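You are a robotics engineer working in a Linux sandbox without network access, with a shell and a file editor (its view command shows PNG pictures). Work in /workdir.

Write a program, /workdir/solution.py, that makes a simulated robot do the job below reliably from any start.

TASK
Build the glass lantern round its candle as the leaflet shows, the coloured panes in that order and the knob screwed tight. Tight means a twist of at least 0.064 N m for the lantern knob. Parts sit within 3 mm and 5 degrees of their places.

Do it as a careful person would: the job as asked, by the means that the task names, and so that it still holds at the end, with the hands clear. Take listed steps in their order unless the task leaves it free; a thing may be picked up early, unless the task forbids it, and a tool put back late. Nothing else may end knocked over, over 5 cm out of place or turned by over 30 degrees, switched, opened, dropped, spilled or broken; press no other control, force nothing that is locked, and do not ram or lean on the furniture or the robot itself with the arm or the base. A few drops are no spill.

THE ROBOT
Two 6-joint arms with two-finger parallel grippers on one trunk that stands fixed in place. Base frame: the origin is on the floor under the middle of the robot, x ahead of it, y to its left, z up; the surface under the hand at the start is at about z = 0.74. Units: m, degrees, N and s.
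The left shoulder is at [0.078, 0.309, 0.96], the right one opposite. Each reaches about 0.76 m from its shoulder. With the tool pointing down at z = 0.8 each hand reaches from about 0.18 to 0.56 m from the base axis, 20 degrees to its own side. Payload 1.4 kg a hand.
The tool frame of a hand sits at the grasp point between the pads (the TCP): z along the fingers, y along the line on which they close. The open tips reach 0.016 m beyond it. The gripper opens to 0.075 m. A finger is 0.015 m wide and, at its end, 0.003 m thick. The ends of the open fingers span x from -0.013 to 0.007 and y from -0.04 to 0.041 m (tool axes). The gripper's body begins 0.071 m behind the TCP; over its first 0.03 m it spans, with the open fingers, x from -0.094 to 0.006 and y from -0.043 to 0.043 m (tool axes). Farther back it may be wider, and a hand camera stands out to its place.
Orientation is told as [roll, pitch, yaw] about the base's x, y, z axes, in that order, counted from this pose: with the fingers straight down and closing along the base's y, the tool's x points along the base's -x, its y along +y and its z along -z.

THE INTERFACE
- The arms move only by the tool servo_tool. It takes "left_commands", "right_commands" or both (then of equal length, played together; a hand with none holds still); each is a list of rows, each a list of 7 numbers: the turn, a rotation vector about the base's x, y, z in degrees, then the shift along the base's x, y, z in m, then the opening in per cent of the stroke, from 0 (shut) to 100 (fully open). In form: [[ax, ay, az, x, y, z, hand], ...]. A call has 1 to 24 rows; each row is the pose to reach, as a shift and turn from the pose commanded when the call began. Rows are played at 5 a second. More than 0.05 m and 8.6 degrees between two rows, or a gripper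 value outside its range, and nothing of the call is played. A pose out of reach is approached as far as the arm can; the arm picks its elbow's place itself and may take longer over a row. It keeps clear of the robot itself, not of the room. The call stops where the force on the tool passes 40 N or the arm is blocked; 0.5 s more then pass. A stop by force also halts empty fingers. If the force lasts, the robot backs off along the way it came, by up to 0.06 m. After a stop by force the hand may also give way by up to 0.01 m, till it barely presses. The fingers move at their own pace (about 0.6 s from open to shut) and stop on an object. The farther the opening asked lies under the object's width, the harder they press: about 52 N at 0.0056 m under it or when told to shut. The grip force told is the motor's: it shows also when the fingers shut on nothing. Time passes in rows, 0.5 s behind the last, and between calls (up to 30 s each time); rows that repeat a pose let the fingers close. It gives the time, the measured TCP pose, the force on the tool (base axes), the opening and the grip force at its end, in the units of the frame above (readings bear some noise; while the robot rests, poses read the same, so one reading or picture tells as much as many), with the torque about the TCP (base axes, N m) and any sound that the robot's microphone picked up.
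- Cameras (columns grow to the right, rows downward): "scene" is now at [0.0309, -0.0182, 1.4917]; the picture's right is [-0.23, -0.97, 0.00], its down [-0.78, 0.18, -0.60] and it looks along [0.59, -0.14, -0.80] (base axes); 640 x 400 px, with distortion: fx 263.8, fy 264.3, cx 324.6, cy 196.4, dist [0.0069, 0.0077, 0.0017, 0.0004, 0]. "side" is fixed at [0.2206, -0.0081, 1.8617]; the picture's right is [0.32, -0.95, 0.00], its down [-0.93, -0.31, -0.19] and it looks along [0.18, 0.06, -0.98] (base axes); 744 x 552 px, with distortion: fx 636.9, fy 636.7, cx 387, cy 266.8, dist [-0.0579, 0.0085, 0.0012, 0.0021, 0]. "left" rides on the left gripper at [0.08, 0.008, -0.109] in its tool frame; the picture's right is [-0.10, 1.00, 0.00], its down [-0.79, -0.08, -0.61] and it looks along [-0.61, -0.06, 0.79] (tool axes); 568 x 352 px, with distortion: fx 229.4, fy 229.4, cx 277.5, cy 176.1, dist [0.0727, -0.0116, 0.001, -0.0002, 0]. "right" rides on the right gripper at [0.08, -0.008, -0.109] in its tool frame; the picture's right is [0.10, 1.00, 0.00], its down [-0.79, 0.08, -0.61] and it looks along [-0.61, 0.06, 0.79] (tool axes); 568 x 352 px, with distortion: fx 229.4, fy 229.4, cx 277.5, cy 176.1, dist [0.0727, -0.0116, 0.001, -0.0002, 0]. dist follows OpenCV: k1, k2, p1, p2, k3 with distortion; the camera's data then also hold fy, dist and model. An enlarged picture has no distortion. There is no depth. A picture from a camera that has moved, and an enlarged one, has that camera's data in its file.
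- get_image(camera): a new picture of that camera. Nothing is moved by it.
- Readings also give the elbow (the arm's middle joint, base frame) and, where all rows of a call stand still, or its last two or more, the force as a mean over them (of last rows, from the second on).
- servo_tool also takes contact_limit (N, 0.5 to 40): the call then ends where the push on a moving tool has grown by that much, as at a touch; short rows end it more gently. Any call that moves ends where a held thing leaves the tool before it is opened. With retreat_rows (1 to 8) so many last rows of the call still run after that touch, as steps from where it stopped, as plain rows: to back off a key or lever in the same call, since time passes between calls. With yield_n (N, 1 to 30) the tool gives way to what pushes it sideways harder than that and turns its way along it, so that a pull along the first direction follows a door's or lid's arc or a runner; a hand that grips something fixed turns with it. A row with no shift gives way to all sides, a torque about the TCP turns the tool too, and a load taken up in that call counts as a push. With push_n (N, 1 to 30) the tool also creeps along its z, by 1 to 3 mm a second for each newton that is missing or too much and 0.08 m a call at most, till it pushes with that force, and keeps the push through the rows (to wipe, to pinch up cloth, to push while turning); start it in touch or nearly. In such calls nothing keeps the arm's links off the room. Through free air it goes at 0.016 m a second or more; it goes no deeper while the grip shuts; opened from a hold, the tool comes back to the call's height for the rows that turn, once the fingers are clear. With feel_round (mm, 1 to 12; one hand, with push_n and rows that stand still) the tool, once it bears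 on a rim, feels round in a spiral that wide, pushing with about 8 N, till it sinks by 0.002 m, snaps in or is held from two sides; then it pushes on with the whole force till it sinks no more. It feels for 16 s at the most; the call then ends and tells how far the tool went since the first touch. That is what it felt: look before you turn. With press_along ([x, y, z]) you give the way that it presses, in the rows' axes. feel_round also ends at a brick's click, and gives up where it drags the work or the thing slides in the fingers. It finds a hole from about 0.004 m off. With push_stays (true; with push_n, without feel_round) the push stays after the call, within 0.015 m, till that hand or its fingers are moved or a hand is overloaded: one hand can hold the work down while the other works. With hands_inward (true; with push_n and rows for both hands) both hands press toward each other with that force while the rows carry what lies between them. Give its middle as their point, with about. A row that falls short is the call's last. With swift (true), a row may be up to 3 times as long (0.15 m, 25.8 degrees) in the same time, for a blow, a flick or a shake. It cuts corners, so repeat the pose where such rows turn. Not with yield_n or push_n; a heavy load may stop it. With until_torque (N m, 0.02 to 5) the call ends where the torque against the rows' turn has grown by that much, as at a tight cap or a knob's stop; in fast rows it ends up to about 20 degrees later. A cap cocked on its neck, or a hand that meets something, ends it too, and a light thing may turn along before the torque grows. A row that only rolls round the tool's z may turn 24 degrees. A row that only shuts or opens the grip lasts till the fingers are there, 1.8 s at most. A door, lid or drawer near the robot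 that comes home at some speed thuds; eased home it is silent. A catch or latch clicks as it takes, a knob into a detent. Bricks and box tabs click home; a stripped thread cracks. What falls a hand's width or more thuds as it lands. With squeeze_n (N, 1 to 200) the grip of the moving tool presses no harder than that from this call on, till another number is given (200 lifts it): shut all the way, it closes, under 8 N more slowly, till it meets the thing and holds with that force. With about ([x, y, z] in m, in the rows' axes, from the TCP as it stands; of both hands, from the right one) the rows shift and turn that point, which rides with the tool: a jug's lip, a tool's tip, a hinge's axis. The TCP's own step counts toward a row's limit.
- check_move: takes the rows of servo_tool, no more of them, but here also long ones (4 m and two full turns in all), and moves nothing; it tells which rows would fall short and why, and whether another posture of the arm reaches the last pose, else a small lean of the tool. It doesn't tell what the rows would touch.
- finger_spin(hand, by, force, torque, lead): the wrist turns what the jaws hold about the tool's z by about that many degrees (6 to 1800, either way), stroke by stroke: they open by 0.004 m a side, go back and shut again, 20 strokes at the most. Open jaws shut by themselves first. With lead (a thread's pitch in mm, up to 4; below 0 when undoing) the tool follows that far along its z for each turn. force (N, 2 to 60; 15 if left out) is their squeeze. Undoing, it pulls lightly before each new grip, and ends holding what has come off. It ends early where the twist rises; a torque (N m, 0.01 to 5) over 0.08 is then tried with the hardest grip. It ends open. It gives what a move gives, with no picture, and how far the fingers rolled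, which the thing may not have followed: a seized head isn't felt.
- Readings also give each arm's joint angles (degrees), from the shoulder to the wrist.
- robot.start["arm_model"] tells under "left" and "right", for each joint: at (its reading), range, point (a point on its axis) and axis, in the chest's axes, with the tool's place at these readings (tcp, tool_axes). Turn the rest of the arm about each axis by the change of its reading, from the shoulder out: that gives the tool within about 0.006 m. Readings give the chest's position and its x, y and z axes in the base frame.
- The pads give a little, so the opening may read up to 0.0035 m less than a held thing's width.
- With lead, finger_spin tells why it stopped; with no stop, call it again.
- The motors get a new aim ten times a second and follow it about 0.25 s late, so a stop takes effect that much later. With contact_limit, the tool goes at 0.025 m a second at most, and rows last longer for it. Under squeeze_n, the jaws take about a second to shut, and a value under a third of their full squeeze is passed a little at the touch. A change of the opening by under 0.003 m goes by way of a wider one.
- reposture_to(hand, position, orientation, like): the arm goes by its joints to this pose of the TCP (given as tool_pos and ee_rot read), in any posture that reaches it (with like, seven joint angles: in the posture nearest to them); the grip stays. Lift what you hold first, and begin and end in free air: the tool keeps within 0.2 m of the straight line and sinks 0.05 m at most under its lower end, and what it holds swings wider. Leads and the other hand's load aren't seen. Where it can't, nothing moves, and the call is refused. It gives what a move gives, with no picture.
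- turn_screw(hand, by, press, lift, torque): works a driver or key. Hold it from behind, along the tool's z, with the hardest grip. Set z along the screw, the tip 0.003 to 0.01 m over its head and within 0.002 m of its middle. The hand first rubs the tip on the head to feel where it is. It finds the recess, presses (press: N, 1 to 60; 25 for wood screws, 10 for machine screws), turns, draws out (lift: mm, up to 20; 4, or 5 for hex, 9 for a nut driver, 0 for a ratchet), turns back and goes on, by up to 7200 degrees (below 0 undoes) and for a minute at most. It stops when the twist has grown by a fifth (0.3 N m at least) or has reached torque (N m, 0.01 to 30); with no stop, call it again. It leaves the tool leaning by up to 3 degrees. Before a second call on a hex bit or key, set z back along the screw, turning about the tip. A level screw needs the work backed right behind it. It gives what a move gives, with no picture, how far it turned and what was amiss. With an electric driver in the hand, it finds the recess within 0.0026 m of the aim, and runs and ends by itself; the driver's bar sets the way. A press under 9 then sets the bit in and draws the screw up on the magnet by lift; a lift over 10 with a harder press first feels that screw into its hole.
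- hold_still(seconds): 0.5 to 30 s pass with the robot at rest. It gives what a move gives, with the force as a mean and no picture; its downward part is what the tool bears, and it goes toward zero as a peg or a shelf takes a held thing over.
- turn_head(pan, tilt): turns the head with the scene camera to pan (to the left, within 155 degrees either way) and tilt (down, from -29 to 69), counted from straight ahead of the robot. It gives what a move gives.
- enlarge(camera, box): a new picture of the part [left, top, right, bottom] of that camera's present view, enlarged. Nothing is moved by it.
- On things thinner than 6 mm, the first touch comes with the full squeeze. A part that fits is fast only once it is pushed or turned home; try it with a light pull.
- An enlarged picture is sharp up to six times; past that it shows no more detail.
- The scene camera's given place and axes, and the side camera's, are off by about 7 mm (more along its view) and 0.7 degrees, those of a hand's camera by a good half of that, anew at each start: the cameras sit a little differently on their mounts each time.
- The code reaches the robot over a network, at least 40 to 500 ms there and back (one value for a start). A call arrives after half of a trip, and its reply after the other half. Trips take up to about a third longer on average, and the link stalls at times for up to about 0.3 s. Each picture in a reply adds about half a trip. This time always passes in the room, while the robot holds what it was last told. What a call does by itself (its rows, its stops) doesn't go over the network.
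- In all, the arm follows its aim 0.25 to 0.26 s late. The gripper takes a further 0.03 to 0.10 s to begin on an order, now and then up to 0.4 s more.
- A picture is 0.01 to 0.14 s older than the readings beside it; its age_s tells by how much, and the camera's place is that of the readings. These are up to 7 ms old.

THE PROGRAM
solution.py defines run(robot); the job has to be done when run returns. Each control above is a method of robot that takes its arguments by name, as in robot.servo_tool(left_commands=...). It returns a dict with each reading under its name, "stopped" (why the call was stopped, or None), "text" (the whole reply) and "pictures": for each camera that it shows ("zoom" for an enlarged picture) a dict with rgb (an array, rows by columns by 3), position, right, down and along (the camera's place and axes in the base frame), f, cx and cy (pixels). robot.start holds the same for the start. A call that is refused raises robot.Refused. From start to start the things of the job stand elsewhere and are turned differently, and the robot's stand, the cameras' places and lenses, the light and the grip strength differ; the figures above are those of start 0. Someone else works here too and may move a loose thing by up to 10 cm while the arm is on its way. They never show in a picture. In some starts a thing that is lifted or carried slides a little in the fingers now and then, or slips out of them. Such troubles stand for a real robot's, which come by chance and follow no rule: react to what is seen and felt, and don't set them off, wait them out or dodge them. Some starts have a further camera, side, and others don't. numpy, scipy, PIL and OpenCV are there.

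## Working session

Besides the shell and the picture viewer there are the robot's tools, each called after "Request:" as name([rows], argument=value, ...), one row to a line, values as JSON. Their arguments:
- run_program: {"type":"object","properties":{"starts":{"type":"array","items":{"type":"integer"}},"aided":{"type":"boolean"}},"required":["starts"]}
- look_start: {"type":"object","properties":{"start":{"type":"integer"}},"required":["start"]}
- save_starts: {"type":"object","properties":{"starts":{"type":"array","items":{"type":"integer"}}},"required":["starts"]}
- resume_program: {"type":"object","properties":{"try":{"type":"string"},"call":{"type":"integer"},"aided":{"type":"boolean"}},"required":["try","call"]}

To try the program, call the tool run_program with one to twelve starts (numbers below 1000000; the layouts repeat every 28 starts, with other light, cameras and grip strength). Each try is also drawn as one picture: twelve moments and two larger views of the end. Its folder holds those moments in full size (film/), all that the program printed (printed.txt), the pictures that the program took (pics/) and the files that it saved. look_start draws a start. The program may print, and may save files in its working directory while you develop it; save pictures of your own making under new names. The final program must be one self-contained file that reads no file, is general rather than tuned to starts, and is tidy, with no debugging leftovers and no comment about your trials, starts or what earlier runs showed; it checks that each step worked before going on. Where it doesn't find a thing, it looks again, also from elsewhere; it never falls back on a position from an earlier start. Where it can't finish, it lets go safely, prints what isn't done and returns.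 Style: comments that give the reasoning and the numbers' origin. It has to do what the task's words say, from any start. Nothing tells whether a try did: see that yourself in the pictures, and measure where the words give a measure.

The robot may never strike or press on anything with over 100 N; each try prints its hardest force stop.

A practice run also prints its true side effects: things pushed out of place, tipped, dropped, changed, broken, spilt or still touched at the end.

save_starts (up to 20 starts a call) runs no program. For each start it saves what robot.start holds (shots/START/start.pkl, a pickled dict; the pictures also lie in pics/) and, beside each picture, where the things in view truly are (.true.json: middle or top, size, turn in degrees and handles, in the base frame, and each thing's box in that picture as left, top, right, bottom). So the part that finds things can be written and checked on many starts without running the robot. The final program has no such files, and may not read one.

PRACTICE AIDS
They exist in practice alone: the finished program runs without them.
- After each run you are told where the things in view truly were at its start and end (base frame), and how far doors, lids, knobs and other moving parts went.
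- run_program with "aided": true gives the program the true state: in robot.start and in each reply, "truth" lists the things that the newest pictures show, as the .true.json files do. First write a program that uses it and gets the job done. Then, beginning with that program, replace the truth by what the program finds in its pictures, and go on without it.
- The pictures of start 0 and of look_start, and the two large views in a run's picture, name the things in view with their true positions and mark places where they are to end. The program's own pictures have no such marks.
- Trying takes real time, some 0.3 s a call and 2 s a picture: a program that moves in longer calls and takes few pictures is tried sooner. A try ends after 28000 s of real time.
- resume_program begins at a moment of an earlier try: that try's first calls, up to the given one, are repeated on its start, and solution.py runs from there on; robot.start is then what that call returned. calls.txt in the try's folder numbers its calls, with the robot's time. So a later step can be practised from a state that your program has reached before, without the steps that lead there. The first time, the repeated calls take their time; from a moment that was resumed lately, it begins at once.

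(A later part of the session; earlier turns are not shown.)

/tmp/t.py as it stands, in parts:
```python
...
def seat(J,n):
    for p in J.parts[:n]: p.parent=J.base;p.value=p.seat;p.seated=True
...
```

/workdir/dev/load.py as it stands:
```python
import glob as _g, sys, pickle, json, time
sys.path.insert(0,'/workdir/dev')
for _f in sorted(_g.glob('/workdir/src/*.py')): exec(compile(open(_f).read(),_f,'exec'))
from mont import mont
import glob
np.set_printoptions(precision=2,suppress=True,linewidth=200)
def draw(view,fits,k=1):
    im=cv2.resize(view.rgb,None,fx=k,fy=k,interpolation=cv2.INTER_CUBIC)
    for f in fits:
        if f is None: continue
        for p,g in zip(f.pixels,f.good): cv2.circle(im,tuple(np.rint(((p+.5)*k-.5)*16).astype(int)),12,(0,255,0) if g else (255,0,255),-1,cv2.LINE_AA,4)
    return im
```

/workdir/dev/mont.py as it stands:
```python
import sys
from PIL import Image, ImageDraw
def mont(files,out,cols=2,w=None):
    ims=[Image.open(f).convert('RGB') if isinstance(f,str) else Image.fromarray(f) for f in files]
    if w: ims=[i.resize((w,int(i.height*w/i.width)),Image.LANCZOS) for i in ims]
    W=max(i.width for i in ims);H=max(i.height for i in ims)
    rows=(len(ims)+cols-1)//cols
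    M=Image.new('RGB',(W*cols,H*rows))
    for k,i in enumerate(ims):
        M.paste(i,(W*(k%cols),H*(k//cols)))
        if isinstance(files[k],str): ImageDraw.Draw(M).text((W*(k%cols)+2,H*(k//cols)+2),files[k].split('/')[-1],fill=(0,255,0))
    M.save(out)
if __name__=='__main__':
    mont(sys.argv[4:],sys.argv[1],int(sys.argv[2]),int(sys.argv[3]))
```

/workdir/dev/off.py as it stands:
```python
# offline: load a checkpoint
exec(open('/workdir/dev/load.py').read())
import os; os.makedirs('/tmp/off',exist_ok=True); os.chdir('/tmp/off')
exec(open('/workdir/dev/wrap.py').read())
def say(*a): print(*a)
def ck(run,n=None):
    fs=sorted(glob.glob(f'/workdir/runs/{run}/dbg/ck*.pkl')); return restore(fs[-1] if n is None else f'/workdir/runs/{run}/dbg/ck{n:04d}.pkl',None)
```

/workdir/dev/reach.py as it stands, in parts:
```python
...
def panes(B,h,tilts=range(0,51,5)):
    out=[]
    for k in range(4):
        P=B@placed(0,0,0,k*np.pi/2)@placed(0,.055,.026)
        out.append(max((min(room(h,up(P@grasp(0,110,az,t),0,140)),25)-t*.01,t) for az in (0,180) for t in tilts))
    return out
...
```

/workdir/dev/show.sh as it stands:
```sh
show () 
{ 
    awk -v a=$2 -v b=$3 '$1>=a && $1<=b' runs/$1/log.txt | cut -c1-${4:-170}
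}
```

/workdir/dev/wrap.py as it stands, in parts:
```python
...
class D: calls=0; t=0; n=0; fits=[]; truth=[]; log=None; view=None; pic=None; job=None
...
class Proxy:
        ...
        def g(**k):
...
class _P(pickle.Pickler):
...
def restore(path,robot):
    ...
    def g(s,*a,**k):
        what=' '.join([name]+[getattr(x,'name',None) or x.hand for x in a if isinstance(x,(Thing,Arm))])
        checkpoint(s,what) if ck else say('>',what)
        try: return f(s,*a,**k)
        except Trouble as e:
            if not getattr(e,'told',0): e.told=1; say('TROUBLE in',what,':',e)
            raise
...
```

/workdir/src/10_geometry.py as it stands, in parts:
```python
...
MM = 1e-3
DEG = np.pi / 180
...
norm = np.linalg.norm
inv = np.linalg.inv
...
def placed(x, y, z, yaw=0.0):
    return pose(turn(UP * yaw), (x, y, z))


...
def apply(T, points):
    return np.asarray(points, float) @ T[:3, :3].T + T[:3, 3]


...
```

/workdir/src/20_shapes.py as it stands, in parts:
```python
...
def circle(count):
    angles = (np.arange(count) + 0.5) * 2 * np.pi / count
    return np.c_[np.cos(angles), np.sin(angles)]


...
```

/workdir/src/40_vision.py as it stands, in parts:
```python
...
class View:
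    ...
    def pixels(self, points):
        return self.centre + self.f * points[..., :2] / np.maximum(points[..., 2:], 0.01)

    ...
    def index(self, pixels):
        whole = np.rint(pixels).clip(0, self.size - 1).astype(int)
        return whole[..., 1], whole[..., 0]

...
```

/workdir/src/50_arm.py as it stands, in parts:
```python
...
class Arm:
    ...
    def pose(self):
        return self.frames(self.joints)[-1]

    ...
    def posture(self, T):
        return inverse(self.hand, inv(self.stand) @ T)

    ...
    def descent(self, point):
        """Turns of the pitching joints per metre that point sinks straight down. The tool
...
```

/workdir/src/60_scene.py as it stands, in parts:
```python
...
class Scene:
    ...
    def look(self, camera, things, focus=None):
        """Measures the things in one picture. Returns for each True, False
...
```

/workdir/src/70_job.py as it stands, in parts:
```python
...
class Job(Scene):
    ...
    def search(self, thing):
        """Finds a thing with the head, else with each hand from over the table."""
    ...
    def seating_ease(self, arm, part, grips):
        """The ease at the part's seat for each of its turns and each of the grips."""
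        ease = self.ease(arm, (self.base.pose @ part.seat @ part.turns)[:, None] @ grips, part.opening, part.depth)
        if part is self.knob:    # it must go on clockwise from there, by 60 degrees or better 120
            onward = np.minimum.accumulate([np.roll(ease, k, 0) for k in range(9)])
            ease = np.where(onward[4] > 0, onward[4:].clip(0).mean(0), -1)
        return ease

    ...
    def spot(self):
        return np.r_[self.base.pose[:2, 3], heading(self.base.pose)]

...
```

```bash
cd /workdir; . dev/show.sh; show 023_start36 495 790 230 | grep -E "move r|ROBOT|pursue r" | awk '!/pursue/ || NR<8' | head -30; grep -n "stopped\|short" runs/023_start36/calls.txt | head
```

```text
496 t766   move r [543 130 882] err [-5.   7.5 19.3] dq [ 0.46 -1.62 -0.79  1.36  1.28  0.34] w21.0 F [-1.6, -0.7, 1.5]
504 t782    ROBOT servo_tool stopped in row 11 (right hand): the held thing left the tool; the commanded pose is now the measured one right joints allow a turn about the tool's z of: [110.0, -130.0] / stops so far: 1 / stopped in 
509 t787   move r [548 124 904] err [-0.1 -0.2  0.9] dq [-0.   -0.06 -0.08  0.15 -0.04 -0.04] w0.0 F [-1.0, -0.7, -0.4]
511 t791   move r [537 116 946] err [  2.2  -1.3 -12. ] dq [-0.24  1.25 -0.12 -0.19  0.2   0.21] w18.3 F [0.2, -0.4, -1.0]
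520 t801   move r [ 199 -537 1068] err [ 3.1 -2.1  0.9] dq [ 0.41  0.47 -0.45 -0.34 -0.1   0.1 ] w18.3 F [0.8, 0.0, 0.3]
527 t811   move r [ 501 -189  934] err [ 1.3 -3.2  7. ] dq [-0.43 -0.98  0.11 -0.11  0.01  0.18] w37.8 F [-0.4, -0.3, 0.2]
529 t814   move r [ 505 -185  870] err [-0.4  0.5  2.5] dq [ 0.09 -0.33 -0.02  0.23 -0.15 -0.31] w37.8 F [-0.2, 0.0, -0.2]
613 t872   move r [ 494 -185  871] err [ 3.1 -0.2  1.3] dq [ 0.04  0.1  -0.43 -0.18 -0.52 -0.23] w19.0 F [-0.3, -0.3, 2.8]
615 t876   move r [ 485 -186  921] err [-2.6 -0.9 -9. ] dq [-0.01  0.57  1.04 -0.5  -0.   -0.04] w38.3 F [0.9, 0.3, -0.3]
620 t882   move r [ 484 -186  922] err [-1.3 -0.3  0.1] dq [ 0.01 -0.02 -0.01  0.32 -0.    0.02] w38.3 F [0.6, 0.4, 0.2]
622 t885   move r [ 478 -186  980] err [-0.5 -0.2 -1. ] dq [-0.04 -0.14  0.46 -0.25  0.1   0.1 ] w38.3 F [-2.3, -0.7, -1.1]
623 t888   move r [ 483 -184 1034] err [4.  1.9 3.1] dq [ 0.05 -0.38  0.01 -1.15  0.15  0.08] w38.3 F [-1.1, -0.5, -1.2]
625 t893   move r [ 196 -532 1067] err [ 0.8  1.6 -0.1] dq [ 0.23  0.12 -0.19  0.44  0.14  0.03] w38.3 F [1.5, -1.3, 0.9]
630 t903   move r [ 500 -187  933] err [ 0.9 -1.8  6.6] dq [-0.25 -1.03  0.26 -0.23 -0.13 -0.51] w38.3 F [-0.2, -0.3, -0.6]
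632 t906   move r [ 505 -185  869] err [ 0.6 -0.5  2. ] dq [-0.11 -0.18 -0.14  0.12  0.13  0.18] w38.3 F [-1.1, 0.3, 0.1]
716 t964   move r [ 494 -185  872] err [ 3.6 -0.1  1.6] dq [ 0.03  0.22 -0.68 -0.04 -0.49 -0.22] w19.3 F [0.3, -0.7, 3.0]
718 t967   move r [ 486 -185  920] err [ -1.9  -0.5 -10.4] dq [ 0.01  1.07  0.55 -0.24  0.04  0.17] w37.8 F [0.3, 0.1, -0.3]
719 t972   move r [552 121 920] err [ 1.3 -1.2  7.4] dq [-0.1  -0.44 -0.84  1.19 -0.36 -0.42] w21.3 F [-1.9, -1.3, -1.0]
721 t975   move r [564 133 860] err [-3.3  0.3  0.2] dq [ 0.23 -0.54  0.83 -0.11 -0.15 -0.27] w21.3 F [-1.4, -1.4, 0.5]
731 t1000   move r [ 505 -114 1047] err [ 0.2  1.9 14.4] dq [ 0.48 -2.46  0.74 -1.91 -1.07 -0.5 ] w2.2 F [0.1, 0.3, -0.3]
734 t1002    ROBOT servo_tool None right hand out of reach, approached as far as the arm can: row 3 (row 3: joint 4 at its end (1 is at the shoulder); short by 0.004 m and 1.0 degrees) / right joints allow a turn about the tool's 
735 t1002    ROBOT servo_tool None right hand out of reach, approached as far as the arm can: row 2 (row 2: joint 4 at its end (1 is at the shoulder); short by 0.006 m and 1.0 degrees) / right joints allow a turn about the tool's 
736 t1004    ROBOT servo_tool None right hand out of reach, approached as far as the arm can: row 2 (row 2: joint 4 at its end (1 is at the shoulder); short by 0.008 m and 1.0 degrees) / right joints allow a turn about the tool's 
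737 t1005    ROBOT servo_tool None right hand out of reach, approached as far as the arm can: row 2 (row 2: joint 4 at its end (1 is at the shoulder); short by 0.007 m and 1.0 degrees) / right joints allow a turn about the tool's 
784 t1120   move r [ 499 -116  894] err [-6.  -0.8  1.4] dq [-0.   -2.56  4.19 -2.93  0.06  0.62] w2.3 F [1.4, -0.1, -1.4]
786 t1125   move r [ 494 -142  986] err [-4.1 -8.7 40.3] dq [-0.98 -7.63  3.56 -3.93 -0.78 -8.37] w20.9 F [0.3, 1.0, -0.1]
```

```bash
cd /workdir; . dev/show.sh; show 023_start36 718 719 130 | grep grasp;  show 023_start36 731 789 170 | grep -v "look\|ROBOT" | head -40; grep "^734 " runs/023_start36/log.txt | head -1
```

```text
718 t967 > grasp right blue pane tilt 60 pad [ 20.   0. 115.] q [ 42.  57. -24. -92.  -9. -10.]
731 t1000   move r [ 505 -114 1047] err [ 0.2  1.9 14.4] dq [ 0.48 -2.46  0.74 -1.91 -1.07 -0.5 ] w2.2 F [0.1, 0.3, -0.3]
733 t1000   off [-5.2 -0.6 -0.9 | 2.4 -11.9 160.1] mis 53.54 sd [0.55 0.27 0.61 0.52 1.33 1.48]
733 t1000 > enter right blue pane
734 t1002   land 1234.6 [-3.7 -0.6 -1.7 | -2.7 -9.8 24.7] trim [ 0.3  1.5 -1.4  2.   0.7  2.3]
734 t1002   at [-3.7 -0.6 -1.7 | -2.7 -9.8 165.7] F[-1.7, 0.4, -1.8]
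735 t1002   land 1234.6 [-3.7 -0.8 -2.0 | -2.3 -10.2 27.3] trim [ 0.6  2.5 -2.2  3.   0.7  3.3]
735 t1002   at [-3.7 -0.8 -2.0 | -2.3 -10.2 168.3] F[-3.2, 0.1, -2.0]
736 t1004   land 1234.6 [-3.4 -0.9 -2.4 | -2.0 -9.0 28.8] trim [ 0.7  3.2 -2.7  3.6  0.7  4. ]
736 t1004   at [-3.4 -0.9 -2.4 | -2.0 -9.0 169.8] F[-0.9, -0.3, -1.6]
737 t1005   land 1234.6 [-4.5 -1.1 -2.8 | -1.7 -13.6 36.5] trim [ 0.9  3.8 -2.5  4.3  0.7  4.7]
737 t1005   at [-4.5 -1.1 -2.8 | -1.7 -13.6 177.5] F[1.3, 0.3, -0.6]
739 t1005   off [-2.8 -1.5 -2.6 | 1.8 -11.9 176.8] mis 59.08 sd [0.49 0.23 0.4  0.47 1.2  1.16]
741 t1013   move l [519   8 943] err [2.1 7.3 4.5] dq [ 0.83 -0.86  0.38  0.27 -0.19 -0.46] w38.4 F [-0.9, -0.1, 0.0]
744 t1013   off [-2.9 -1.5 -0.9 | 1.5 -12.2 175.6] mis 58.61 sd [0.21 0.13 0.3  0.21 0.41 0.19]
745 t1017   move l [474  -7 978] err [2.5 5.9 2.3] dq [ 0.69 -0.59  0.45  0.02  0.15 -0.05] w38.4 F [-2.2, 0.6, -0.5]
748 t1017   off [-2.9 -1.4 -0.8 | 1.4 -12.1 175.6] mis 58.61 sd [0.14 0.11 0.25 0.17 0.31 0.16]
749 t1023   land 123456 [1.1 0.2 -2.9 | -9.7 18.5 17.5] trim [ 1.2  4.5 -2.   3.7  1.2  5.3]
749 t1023   at [1.1 0.2 -2.9 | -9.7 18.5 146.5] F[1.4, 0.3, -0.4]
750 t1028   land 123456 [1.2 -0.3 -2.1 | -3.1 8.5 13.1] trim [ 1.4  5.2 -2.1  3.7  1.2  6. ]
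750 t1028   at [1.2 -0.3 -2.1 | -3.1 8.5 142.1] F[1.7, -0.4, -0.4]
751 t1033   land 1234.6 [1.1 -0.4 -1.5 | -0.9 7.1 10.4] trim [ 1.4  5.6 -2.2  3.6  1.2  6.7]
751 t1033   at [1.1 -0.4 -1.5 | -0.9 7.1 139.4] F[1.5, 1.5, 0.4]
752 t1038   land 1234.6 [0.9 -0.6 -1.3 | -0.1 4.6 4.7] trim [ 1.5  6.1 -2.7  4.   1.2  7.3]
752 t1038   at [0.9 -0.6 -1.3 | -0.1 4.6 133.7] F[2.4, -0.2, -1.1]
753 t1043   land 1234.6 [0.5 -0.5 -0.7 | -0.6 3.1 4.1] trim [ 1.5  6.4 -2.9  4.2  1.2  7.7]
753 t1043   at [0.5 -0.5 -0.7 | -0.6 3.1 133.1] F[1.5, -0.7, -1.2]
754 t1048   land 123456 [0.6 -0.2 -0.5 | -0.3 3.3 3.6] trim [ 1.6  6.6 -2.9  4.   1.2  8. ]
754 t1048   at [0.6 -0.2 -0.5 | -0.3 3.3 132.6] F[2.8, -0.8, 0.0]
755 t1054   land .234.6 [0.4 -0.3 -0.2 | 0.2 2.3 3.5] trim [ 1.6  6.6 -2.7  3.8  1.2  8.1]
755 t1054   at [0.4 -0.3 -0.2 | 0.2 2.3 132.5] F[2.1, 0.6, 0.6]
756 t1059   land .2345. [0.3 -0.4 -0.3 | 0.7 2.3 1.1] trim [ 1.6  6.7 -2.9  3.8  1.1  8.1]
756 t1059   at [0.3 -0.4 -0.3 | 0.7 2.3 130.1] F[1.6, -0.3, -0.1]
757 t1061   at [-1.2 -1.9 -0.0 | 6.4 0.4 128.5] F[2.3, -0.6, 1.8]
761 t1064   off [-0.8 -2.6 -0.3 | 6.8 1.9 150.3] mis 50.10 sd [0.14 0.18 0.27 0.22 0.33 0.3 ]
762 t1070   land 123456 [0.0 -0.1 0.2 | -0.1 1.8 -0.0] trim [ 1.6  6.8 -3.1  3.8  1.1  8. ]
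762 t1070   at [0.0 -0.1 0.2 | -0.1 1.8 129.0] F[1.9, -0.9, 0.1]
763 t1074   land .234.. [0.6 -0.1 -0.0 | 0.2 2.4 1.5] trim [ 1.6  6.7 -2.8  3.6  1.1  8. ]
763 t1074   at [0.6 -0.1 -0.0 | 0.2 2.4 130.5] F[-0.1, -0.2, -0.6]
764 t1080   land .2345. [-0.6 -0.6 0.1 | 2.3 -1.5 1.2] trim [ 1.6  6.9 -3.2  3.9  0.9  8. ]
764 t1080   at [-0.6 -0.6 0.1 | 2.3 -1.5 130.2] F[1.4, 0.2, 0.0]
734 t1002    ROBOT servo_tool None right hand out of reach, approached as far as the arm can: row 3 (row 3: joint 4 at its end (1 is at the shoulder); short by 0.004 m and 1.0 degrees) / right joints allow a turn about the tool's z of: [0.0, -30.0] / stops so far: 1
```

```bash
cd /workdir; cat > /tmp/a.py <<'E'
exec(open('/workdir/dev/off.py').read())
fs=sorted(glob.glob('/workdir/runs/023_start36/dbg/ck07*')); print([f[-8:-4] for f in fs])
J=restore([f for f in fs if 720<int(f[-8:-4])<731][0],None); a=J.arms['right']; p=J.panes[0]; g=inv(p.value)
print(J.seating_ease(a,p,g[None])[:,0], a.posture(J.base.pose@p.seat@p.turns@placed(0,0,.15)@g)/DEG, a.zero.value/DEG)
st=pickle.load(open('/workdir/shots/0/start.pkl','rb')); print([(j['range']) for j in st['arm_model']['right']['joints']] if 'joints' in st['arm_model']['right'] else st['arm_model']['right'])
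E
python3 /tmp/a.py; grep -h "ROBOT" runs/0[12]*/log.txt | sed 's/^[0-9]* t[0-9]* *//; s/[0-9.]\+/N/g' | cut -c1-150 | sort | uniq -c | sort -rn | head
```

```text
['0718', '0729', '0790']
[ 0.24 -3.95] [[   7.39   43.81  -47.05   -5.41   60.09   79.14]
 [  32.1      nan     nan     nan  -47.99 -138.54]] [-0.1  -0.03 -0.31  2.25 -0.45 -1.06]
{'at': [15.26, 12.16, 0.0, 88.31, 79.33, 89.53, 15.33], 'range': [[-148.0, 173.0], [-88.0, 118.0], [0.0, 0.0], [2.0, 175.0], [-88.0, 88.0], [2.0, 178.0], [-118.0, 118.0]], 'point': [[0.06, -0.3, -0.0409], [0.0793, -0.2947, 0.0], [0.0793, -0.2947, 0.0], [0.1329, -0.2801, 0.2581], [0.3759, -0.2138, 0.2726], [0.4142, -0.2033, 0.1987], [0.3762, -0.2134, 0.1633]], 'axis': [[0.0, 0.0, 1.0], [-0.2633, 0.9647, 0.0], [0.0, 0.0, 0.0], [-0.2633, 0.9647, 0.0], [-0.2633, 0.9647, 0.0], [-0.9647, -0.2633, -0.0036], [0.0013, 0.0089, -1.0]], 'slides': [False, False, False, False, False, False, False], 'tcp': [0.3323, -0.2122, 0.0322], 'tool_axes': [[-1.0, 0.0011, -0.0013], [0.0011, 1.0, 0.0089], [0.0013, 0.0089, -1.0]]}
      4 ROBOT servo_tool None right hand out of reach, approached as far as the arm can: row N (row N: joint N at its end (N is at the shoulder); short by N m
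      2 ROBOT servo_tool stopped in row N (right hand): the held thing left the tool; the commanded pose is now the measured one right joints allow a turn abo
      1 ROBOT servo_tool stopped in row N (right hand): the arm was blocked; the commanded pose is now the measured one right joints allow a turn about the to
      1 ROBOT servo_tool stopped in row N (left hand): the arm was blocked; the commanded pose is now the measured one left joints allow a turn about the tool
```

```bash
cd /workdir; cat > /tmp/b.py <<'E'
import re,glob,numpy as np
for f in sorted(glob.glob('/workdir/runs/023*/log.txt')):
    L=open(f).read().split('\n'); cur=None; out=[]; tr=[]; last=None
    for l in L:
        m=re.search(r'CHECKPOINT bring (\w)\w+ (.*)',l)
        if m: cur=m[2].replace(' ','_'); 
        if '> let_go' in l: cur=None
        if 'land' in l: last=l.split('trim')[1]
        if '> lower' in l or 'CHECKPOINT screw' in l: tr.append(l.split()[5][:3]+re.sub(r' +',' ',last).replace('0.','.'))
        if cur:
            for m in re.finditer(r'(JUMP-)?'+cur+r':([\d.]+)/(\d+)\[(.*?)\]',l):
                v=np.array(m[4].replace('|','').split(),float)
                if m[1] or np.abs(v).max()>3: out.append(l.split()[0]+l.split()[3][0]+' '+m[0])
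    print(f.split('/')[3],*out[:7],sep='\n  '); 
    if f.split('/')[3][-2:] in('13','38','26'): print('  ',*tr)
E
python3 /tmp/b.py
```

```text
023_start0
023_start13
  58s JUMP-cup:0.96/50[-1.3 -0.2 0.0 | 0.4 -0.2 1.7]
  61l JUMP-cup:0.94/68[1.5 0.7 -0.0 | -0.7 -0.3 -2.1]
  62s JUMP-cup:0.81/52[3.1 -0.2 0.0 | 0.4 1.8 2.8]
  63l JUMP-cup:0.85/67[-2.0 -0.0 -0.0 | -0.4 -1.8 -2.7]
  64s JUMP-cup:0.85/52[2.0 0.1 0.0 | 0.5 1.7 2.7]
  69r JUMP-cup:0.81/75[-1.6 -0.8 -0.0 | 0.4 -0.0 -0.7]
  72s JUMP-cup:0.90/52[1.7 -0.1 0.0 | -0.0 0.3 1.4]
   cup [ .4 -1.2 .5 -.6 .2 .1] can [ .3 -1.4 .6 -.9 -.2 .1] pos [ .3 -1.2 .5 -.9 .2 .1] pos [ .3 -1.1 .3 -.5 -.3 .2] pos [ .4 -1. .1 -.2 .1 .2] pos [ .4 -.3 .2 -.4 . .1] blu [ .3 -.9 -. -.7 . .1] gre [ .3 -.9 -.1 -.7 -.3 .2] yel [ .3 -.6 -1.1 -.1 -.1 .2] red [ .4 -1.1 .1 -1. .6 .2] roo [ .3 -1.6 . -1.5 .7 .2] kno [ .4 -1.1 .3 -1. .5 -.1] kno [ .4 .6 . -.3 -.4 .1]
023_start23
023_start26
  55s JUMP-cup:0.90/52[0.2 -0.8 -0.0 | 0.8 0.3 0.4]
  58l JUMP-cup:1.00/61[-0.5 0.7 0.0 | -0.6 -0.7 -0.9]
  59s JUMP-cup:0.88/52[0.4 -0.7 -0.0 | 0.4 0.8 1.4]
  64r JUMP-cup:0.93/60[1.8 0.1 -0.0 | 0.1 1.0 -0.6]
  66l JUMP-cup:1.00/49[-1.8 0.2 0.0 | 0.5 -2.3 -2.6]
  68r JUMP-cup:0.86/57[1.9 0.1 -0.0 | -0.2 1.9 1.7]
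  70l JUMP-cup:0.97/61[-2.3 0.1 0.1 | 0.3 -2.6 -2.4]
   cup [ .1 .3 .4 -.4 .2 .2] can [-.3 .5 .1 -.3 .4 .2] pos [ .3 -1.1 .7 -.8 .3 .2] pos [-.3 -1.1 .7 -.8 .4 .2] pos [ .3 .5 .1 -.2 .4 .2] pos [ .3 .5 .2 -.4 -.1 .2] blu [ .4 -1.3 .6 -1. -.2 .3] gre [-.3 -1.1 .2 -.7 .5 .2] yel [ .3 -1. .5 -.9 -.2 .1] red [ .3 -1.2 .5 -.9 .4 .1] roo [ .2 -1.8 .2 -1.7 .9 .2]
023_start33
  115r JUMP-candle:0.99/107[0.1 -0.6 0.0 | 1.2 0.4 -4.5]
  234l JUMP-post_4:0.97/234[0.2 0.5 0.6 | -1.1 -0.3 -3.0]
  261s JUMP-post_3:0.95/103[1.2 0.5 -1.0 | -0.9 2.8 0.3]
  465l JUMP-blue_pane:0.99/86[0.1 -0.4 0.1 | 0.8 0.2 -0.3]
  538r green_pane:0.99/108[0.0 -0.2 -0.1 | 3.2 0.1 1.0]
  584s JUMP-yellow_pane:1.00/63[0.0 -0.3 0.2 | 1.3 0.0 -7.3]
  596s JUMP-yellow_pane:0.98/61[-1.6 0.3 0.1 | 0.3 -3.7 -0.0]
023_start36
  47s JUMP-cup:0.92/48[-0.3 -3.6 -0.1 | -0.1 -1.3 1.9]
  50r JUMP-cup:0.90/69[-1.3 5.1 0.1 | -0.4 0.8 -1.5]
  51s JUMP-cup:0.90/50[-0.3 0.2 -0.1 | -0.8 -1.0 0.7]
  64s JUMP-cup:0.96/45[1.5 -3.7 -0.1 | 0.2 -0.1 1.5]
  732r blue_pane:0.91/88[0.0 1.8 0.2 | -4.7 -0.1 2.5]
  733s blue_pane:0.68/73[0.3 -3.7 -0.1 | 8.0 0.5 1.2]
  733s JUMP-blue_pane:1.00/71[-1.8 -3.2 -0.4 | 7.7 -3.4 -8.1]
023_start38
  219l JUMP-post_4:0.87/151[-3.2 -0.4 0.3 | 1.0 -6.2 0.5]
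  220s JUMP-post_4:1.00/139[3.8 0.3 0.1 | -0.2 6.6 -1.2]
  349r JUMP-blue_pane:0.99/78[0.1 -0.4 0.2 | 0.7 -0.1 -1.7]
  421r JUMP-blue_pane:0.97/78[-0.4 -0.0 -0.0 | 0.1 -1.0 -1.3]
  473l JUMP-green_pane:0.89/81[-2.0 -1.2 -0.5 | 4.4 -3.8 -3.1]
  476s green_pane:0.53/90[-0.3 3.2 0.2 | -12.1 0.3 -3.8]
  476s JUMP-green_pane:0.77/91[-0.3 3.4 0.2 | -12.8 0.3 -14.2]
   cup [ .3 .8 -1.1 .2 -. .1] can [ .3 -1. .1 -.7 . -. ] pos [-.2 -1.6 1.1 -1.3 .2 .1] pos [ .3 -.9 -.1 -.4 -.3 .1] pos [ .3 -1.1 .6 -.8 -.2 -.1] pos [-.2 -1.4 1.1 -1.1 .2 .1] blu [ .3 -1.2 .2 -1.1 .8 .1] gre [ .3 -.9 -. -.7 -.1 -.1] yel [-.2 -1.1 .3 -1. .5 -.1] red [ .2 -1.1 .3 -1.2 -.1 -.2] roo [ .3 -1.9 .1 -2.3 -.1 .1] kno [ .2 -1.2 .5 -1. .6 -.1] kno [-.2 .8 .1 -.2 -.2 .1]
023_start58
  61l JUMP-cup:0.87/69[-0.2 0.3 0.0 | 0.6 -1.1 -1.8]
  64l cup:0.91/68[1.8 1.0 -0.0 | -0.6 1.0 -4.3]
```

```bash
cd /workdir; python3 dev/mont.py view/m.png 3 560 runs/023_start13/dbg/{0062,0063,0069}.jpg runs/023_start38/dbg/{0219,0473,0476}.jpg; . dev/show.sh; show 023_start38 472 482 250 | grep -E "look|land" | sed 's/base:[^ ]* [^ ]* [^ ]* | [^ ]* [^ ]* [^ ]* //; s/post_.:[^ ]* [^ ]* [^ ]* | [^ ]* [^ ]* [^ ]* //g'
```

```text
473 t818   look left green_pane:0.57/81[0.7 0.1 -0.3 | 0.1 -1.1 -0.1] JUMP-green_pane:0.89/81[-2.0 -1.2 -0.5 | 4.4 -3.8 -3.1]
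475 t823   look left base:None post_3:None green_pane:0.90/84[0.5 -0.1 0.1 | -0.3 0.9 0.1]
476 t823   look scene green_pane:0.53/90[-0.3 3.2 0.2 | -12.1 0.3 -3.8] JUMP-green_pane:0.77/91[-0.3 3.4 0.2 | -12
477 t829   land 123456 [0.5 -0.2 -0.5 | -2.0 5.8 -5.2] trim [ 0.3 -0.3 -1.5  0.3 -0.1 -0.1]
478 t834   land 1234.. [-0.1 0.2 0.2 | 0.0 -0.8 4.7] trim [ 0.3 -0.6 -0.5 -0.5 -0.1 -0.1]
479 t839   land 1234.. [0.1 0.1 0.2 | -0.9 -0.1 1.3] trim [ 0.3 -0.8 -0.1 -0.6 -0.1 -0.1]
480 t839   look left base:None post_3:None green_pane:0.85/85[0.5 0.0 -0.2 | 0.1 1.1 1.2] JUMP-green_pane:1.00/83[1.1 0.8 0.2 | -1.3 1.8 -3.4]
481 t839   look scene green_pane:1.00/103[-0.1 -0.9 -0.1 | 1.2 -0.1 0.0]
482 t839   look left base:None post_3:None green_pane:0.98/86[0.0 -0.0 0.0 | 0.0 0.1 -0.0]
```

View /workdir/view/m.png

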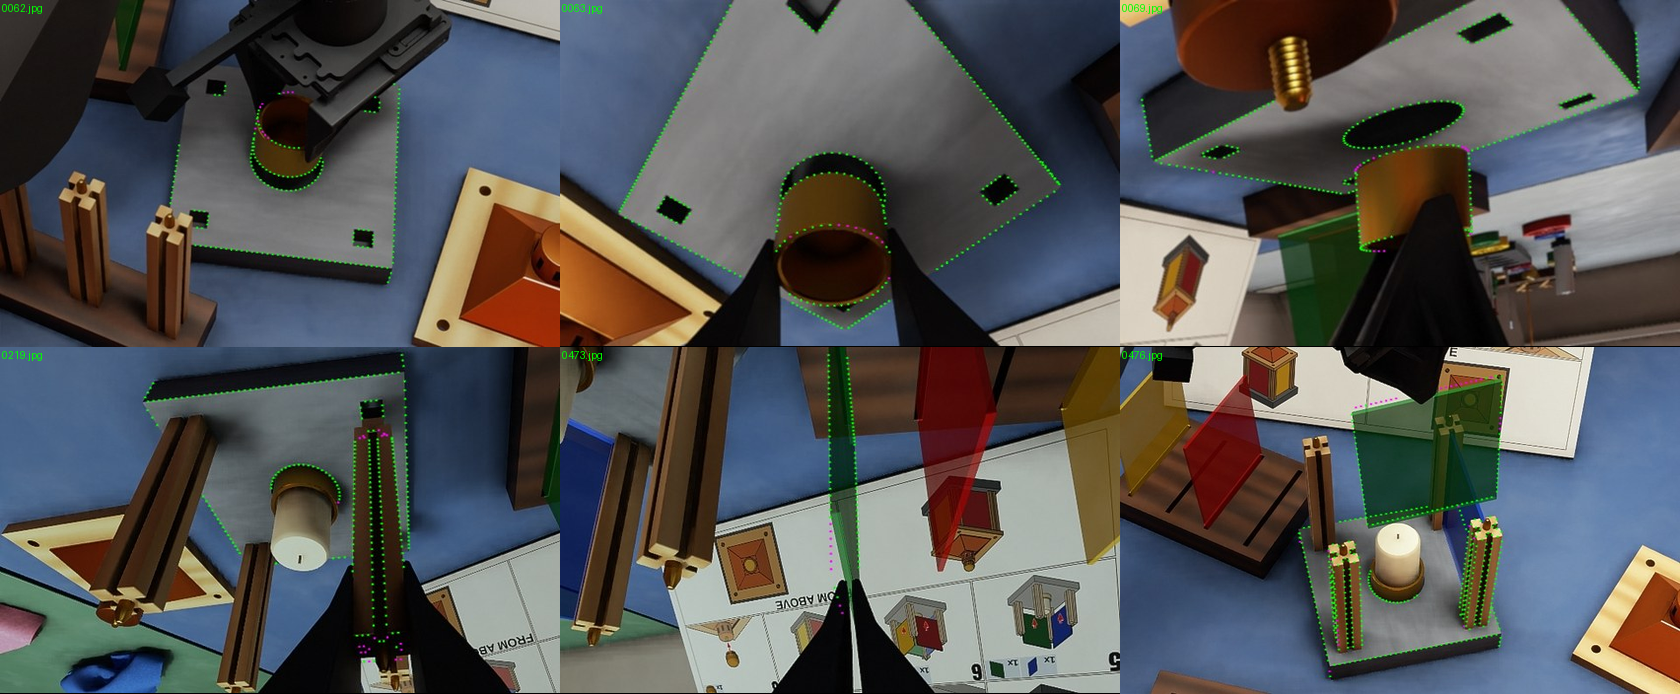

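```bash
cd /workdir
. dev/show.sh; show 023_start23 46 84 140 | grep -E "cup" | head -20; ls runs/023_start58/pics | head -4;  ls runs/023_start58/pics | wc -l; ls runs/023_start58/pics | tail -2; cat runs/023_start58/pics/$(ls runs/023_start58/pics | grep zoom.json | head -1) | head -c 600
```

```text
59 t118   look scene cup:0.98/85[0.1 0.2 -0.0 | -8.6 5.8 -0.3]
60 t118 CHECKPOINT place cup
60 t118 > grasp right cup tilt 30 pad [ 0. -0. 30.] q [ 21.  59. -22. -66.   1.   1.]
63 t130   look right cup:0.95/106[-0.0 0.2 -0.0 | 0.2 -0.1 -0.2]
65 t134   look right cup:0.03/110[-0.0 0.0 -0.0 | -0.0 -0.1 -0.1]
65 t134 TROUBLE in place cup : the cup is not where it was
65 t134 CHECKPOINT recover cup
75 t148   look scene cup:0.02/85[-0.0 -0.0 -0.0 | 0.2 -0.1 0.1]
79 t158   look scene cup:0.11/85[0.0 0.0 -0.0 | -0.7 0.1 -0.0]
80 t158   look scene cup:0.79/52[0.1 -3.2 -0.0 | -8.1 -2.2 -2.2]
82 t158 CHECKPOINT place cup
82 t158 TROUBLE in place cup : neither hand can take the cup to its place
82 t158 CHECKPOINT recover cup
000_left.json
000_left.png
000_right.json
000_right.png
464
499_zoom.json
499_zoom.png
{"position": [0.0217, -0.0041, 1.4798], "right": [-0.061, -0.9981, 0.0], "down": [-0.8833, 0.054, -0.4656], "along": [0.4647, -0.0284, -0.885], "f": 270.2, "cx": 336.4, "cy": 207.2, "age_s": 0.051}
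```

```bash
cd /workdir; cat >> dev/off.py <<'E'
def pic(run,call):
    ns=[int(l.split()[0]) for l in open(f'/workdir/runs/{run}/calls.txt') if 'enlarge' in l]
    fs=sorted(glob.glob(f'/workdir/runs/{run}/pics/*_zoom.json'),key=lambda f:int(os.path.basename(f).split('_')[0]))
    f=fs[ns.index(call)-(len(ns)-len(fs))]; p=json.load(open(f)); p['rgb']=cv2.imread(f[:-4]+'png')[...,::-1]; return p
def relook(J,run,call,cam,things):
    p=pic(run,call); J.robot=types.SimpleNamespace(enlarge=lambda **k:{'pictures':{'zoom':p}}); D.calls=call
    return J.look(cam,things)
E
cat > /tmp/a.py <<'E'
exec(open('/workdir/dev/off.py').read())
import re
for run in ('023_start13','023_start26','023_start36'):
    L=open(f'/workdir/runs/{run}/log.txt').read(); m=re.search(r'(\d+) t\d+ CHECKPOINT bring (\w+) cup',L); n=int(m[1])
    J=ck(run,n); relook(J,run,n+1,m[2],[J.cup]); v=D.view; T=inv(J.cameras[m[2]].pose)@J.cup.pose
    rs=np.arange(18.5,25,.25); o=[]
    for k,c in enumerate(circle(8)):
        a=np.arctan2(c[1],c[0])+np.linspace(-.3,.3,15)
        P=np.array([[[r*np.cos(x),r*np.sin(x),31.8] for r in rs] for x in a])*MM
        pr=cv2.remap(v.light,v.pixels(apply(T,P)).astype(np.float32),None,cv2.INTER_CUBIC).mean(0); g=norm(np.gradient(pr,axis=0),axis=1)
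        i=g[:14].argmax(); j=14+g[14:].argmax(); o.append('%.2f(%d)/%.2f(%d)'%(rs[i],g[i]/50,rs[j],g[j]/50))
    print(*o)
E
python3 /tmp/a.py
```

```text
  look left cup:0.85/74[0.1 -0.5 0.0 | -0.8 1.2 -0.5]
21.00(9)/24.25(112) 21.25(7)/23.50(71) 21.50(22)/23.50(24) 21.25(92)/22.00(10) 21.25(22)/23.50(122) 21.25(11)/23.50(146) 19.00(18)/23.25(231) 19.50(32)/23.50(57)
  look left cup:0.99/71[0.4 0.1 0.0 | -0.0 0.6 0.0]
21.25(11)/23.50(2) 20.75(7)/23.50(33) 21.50(70)/23.50(50) 21.25(111)/23.50(102) 20.00(18)/23.50(10) 19.50(2)/23.50(57) 21.25(7)/23.50(38) 21.25(2)/23.50(16)
  look right cup:0.99/71[-0.0 0.2 0.0 | 0.9 1.4 -0.6]
21.25(55)/23.50(51) 21.25(49)/23.50(72) 21.25(58)/22.00(5) 21.25(32)/24.25(53) 21.50(57)/23.50(44) 21.25(49)/23.50(49) 20.00(27)/23.50(31) 21.25(68)/23.50(78)
```

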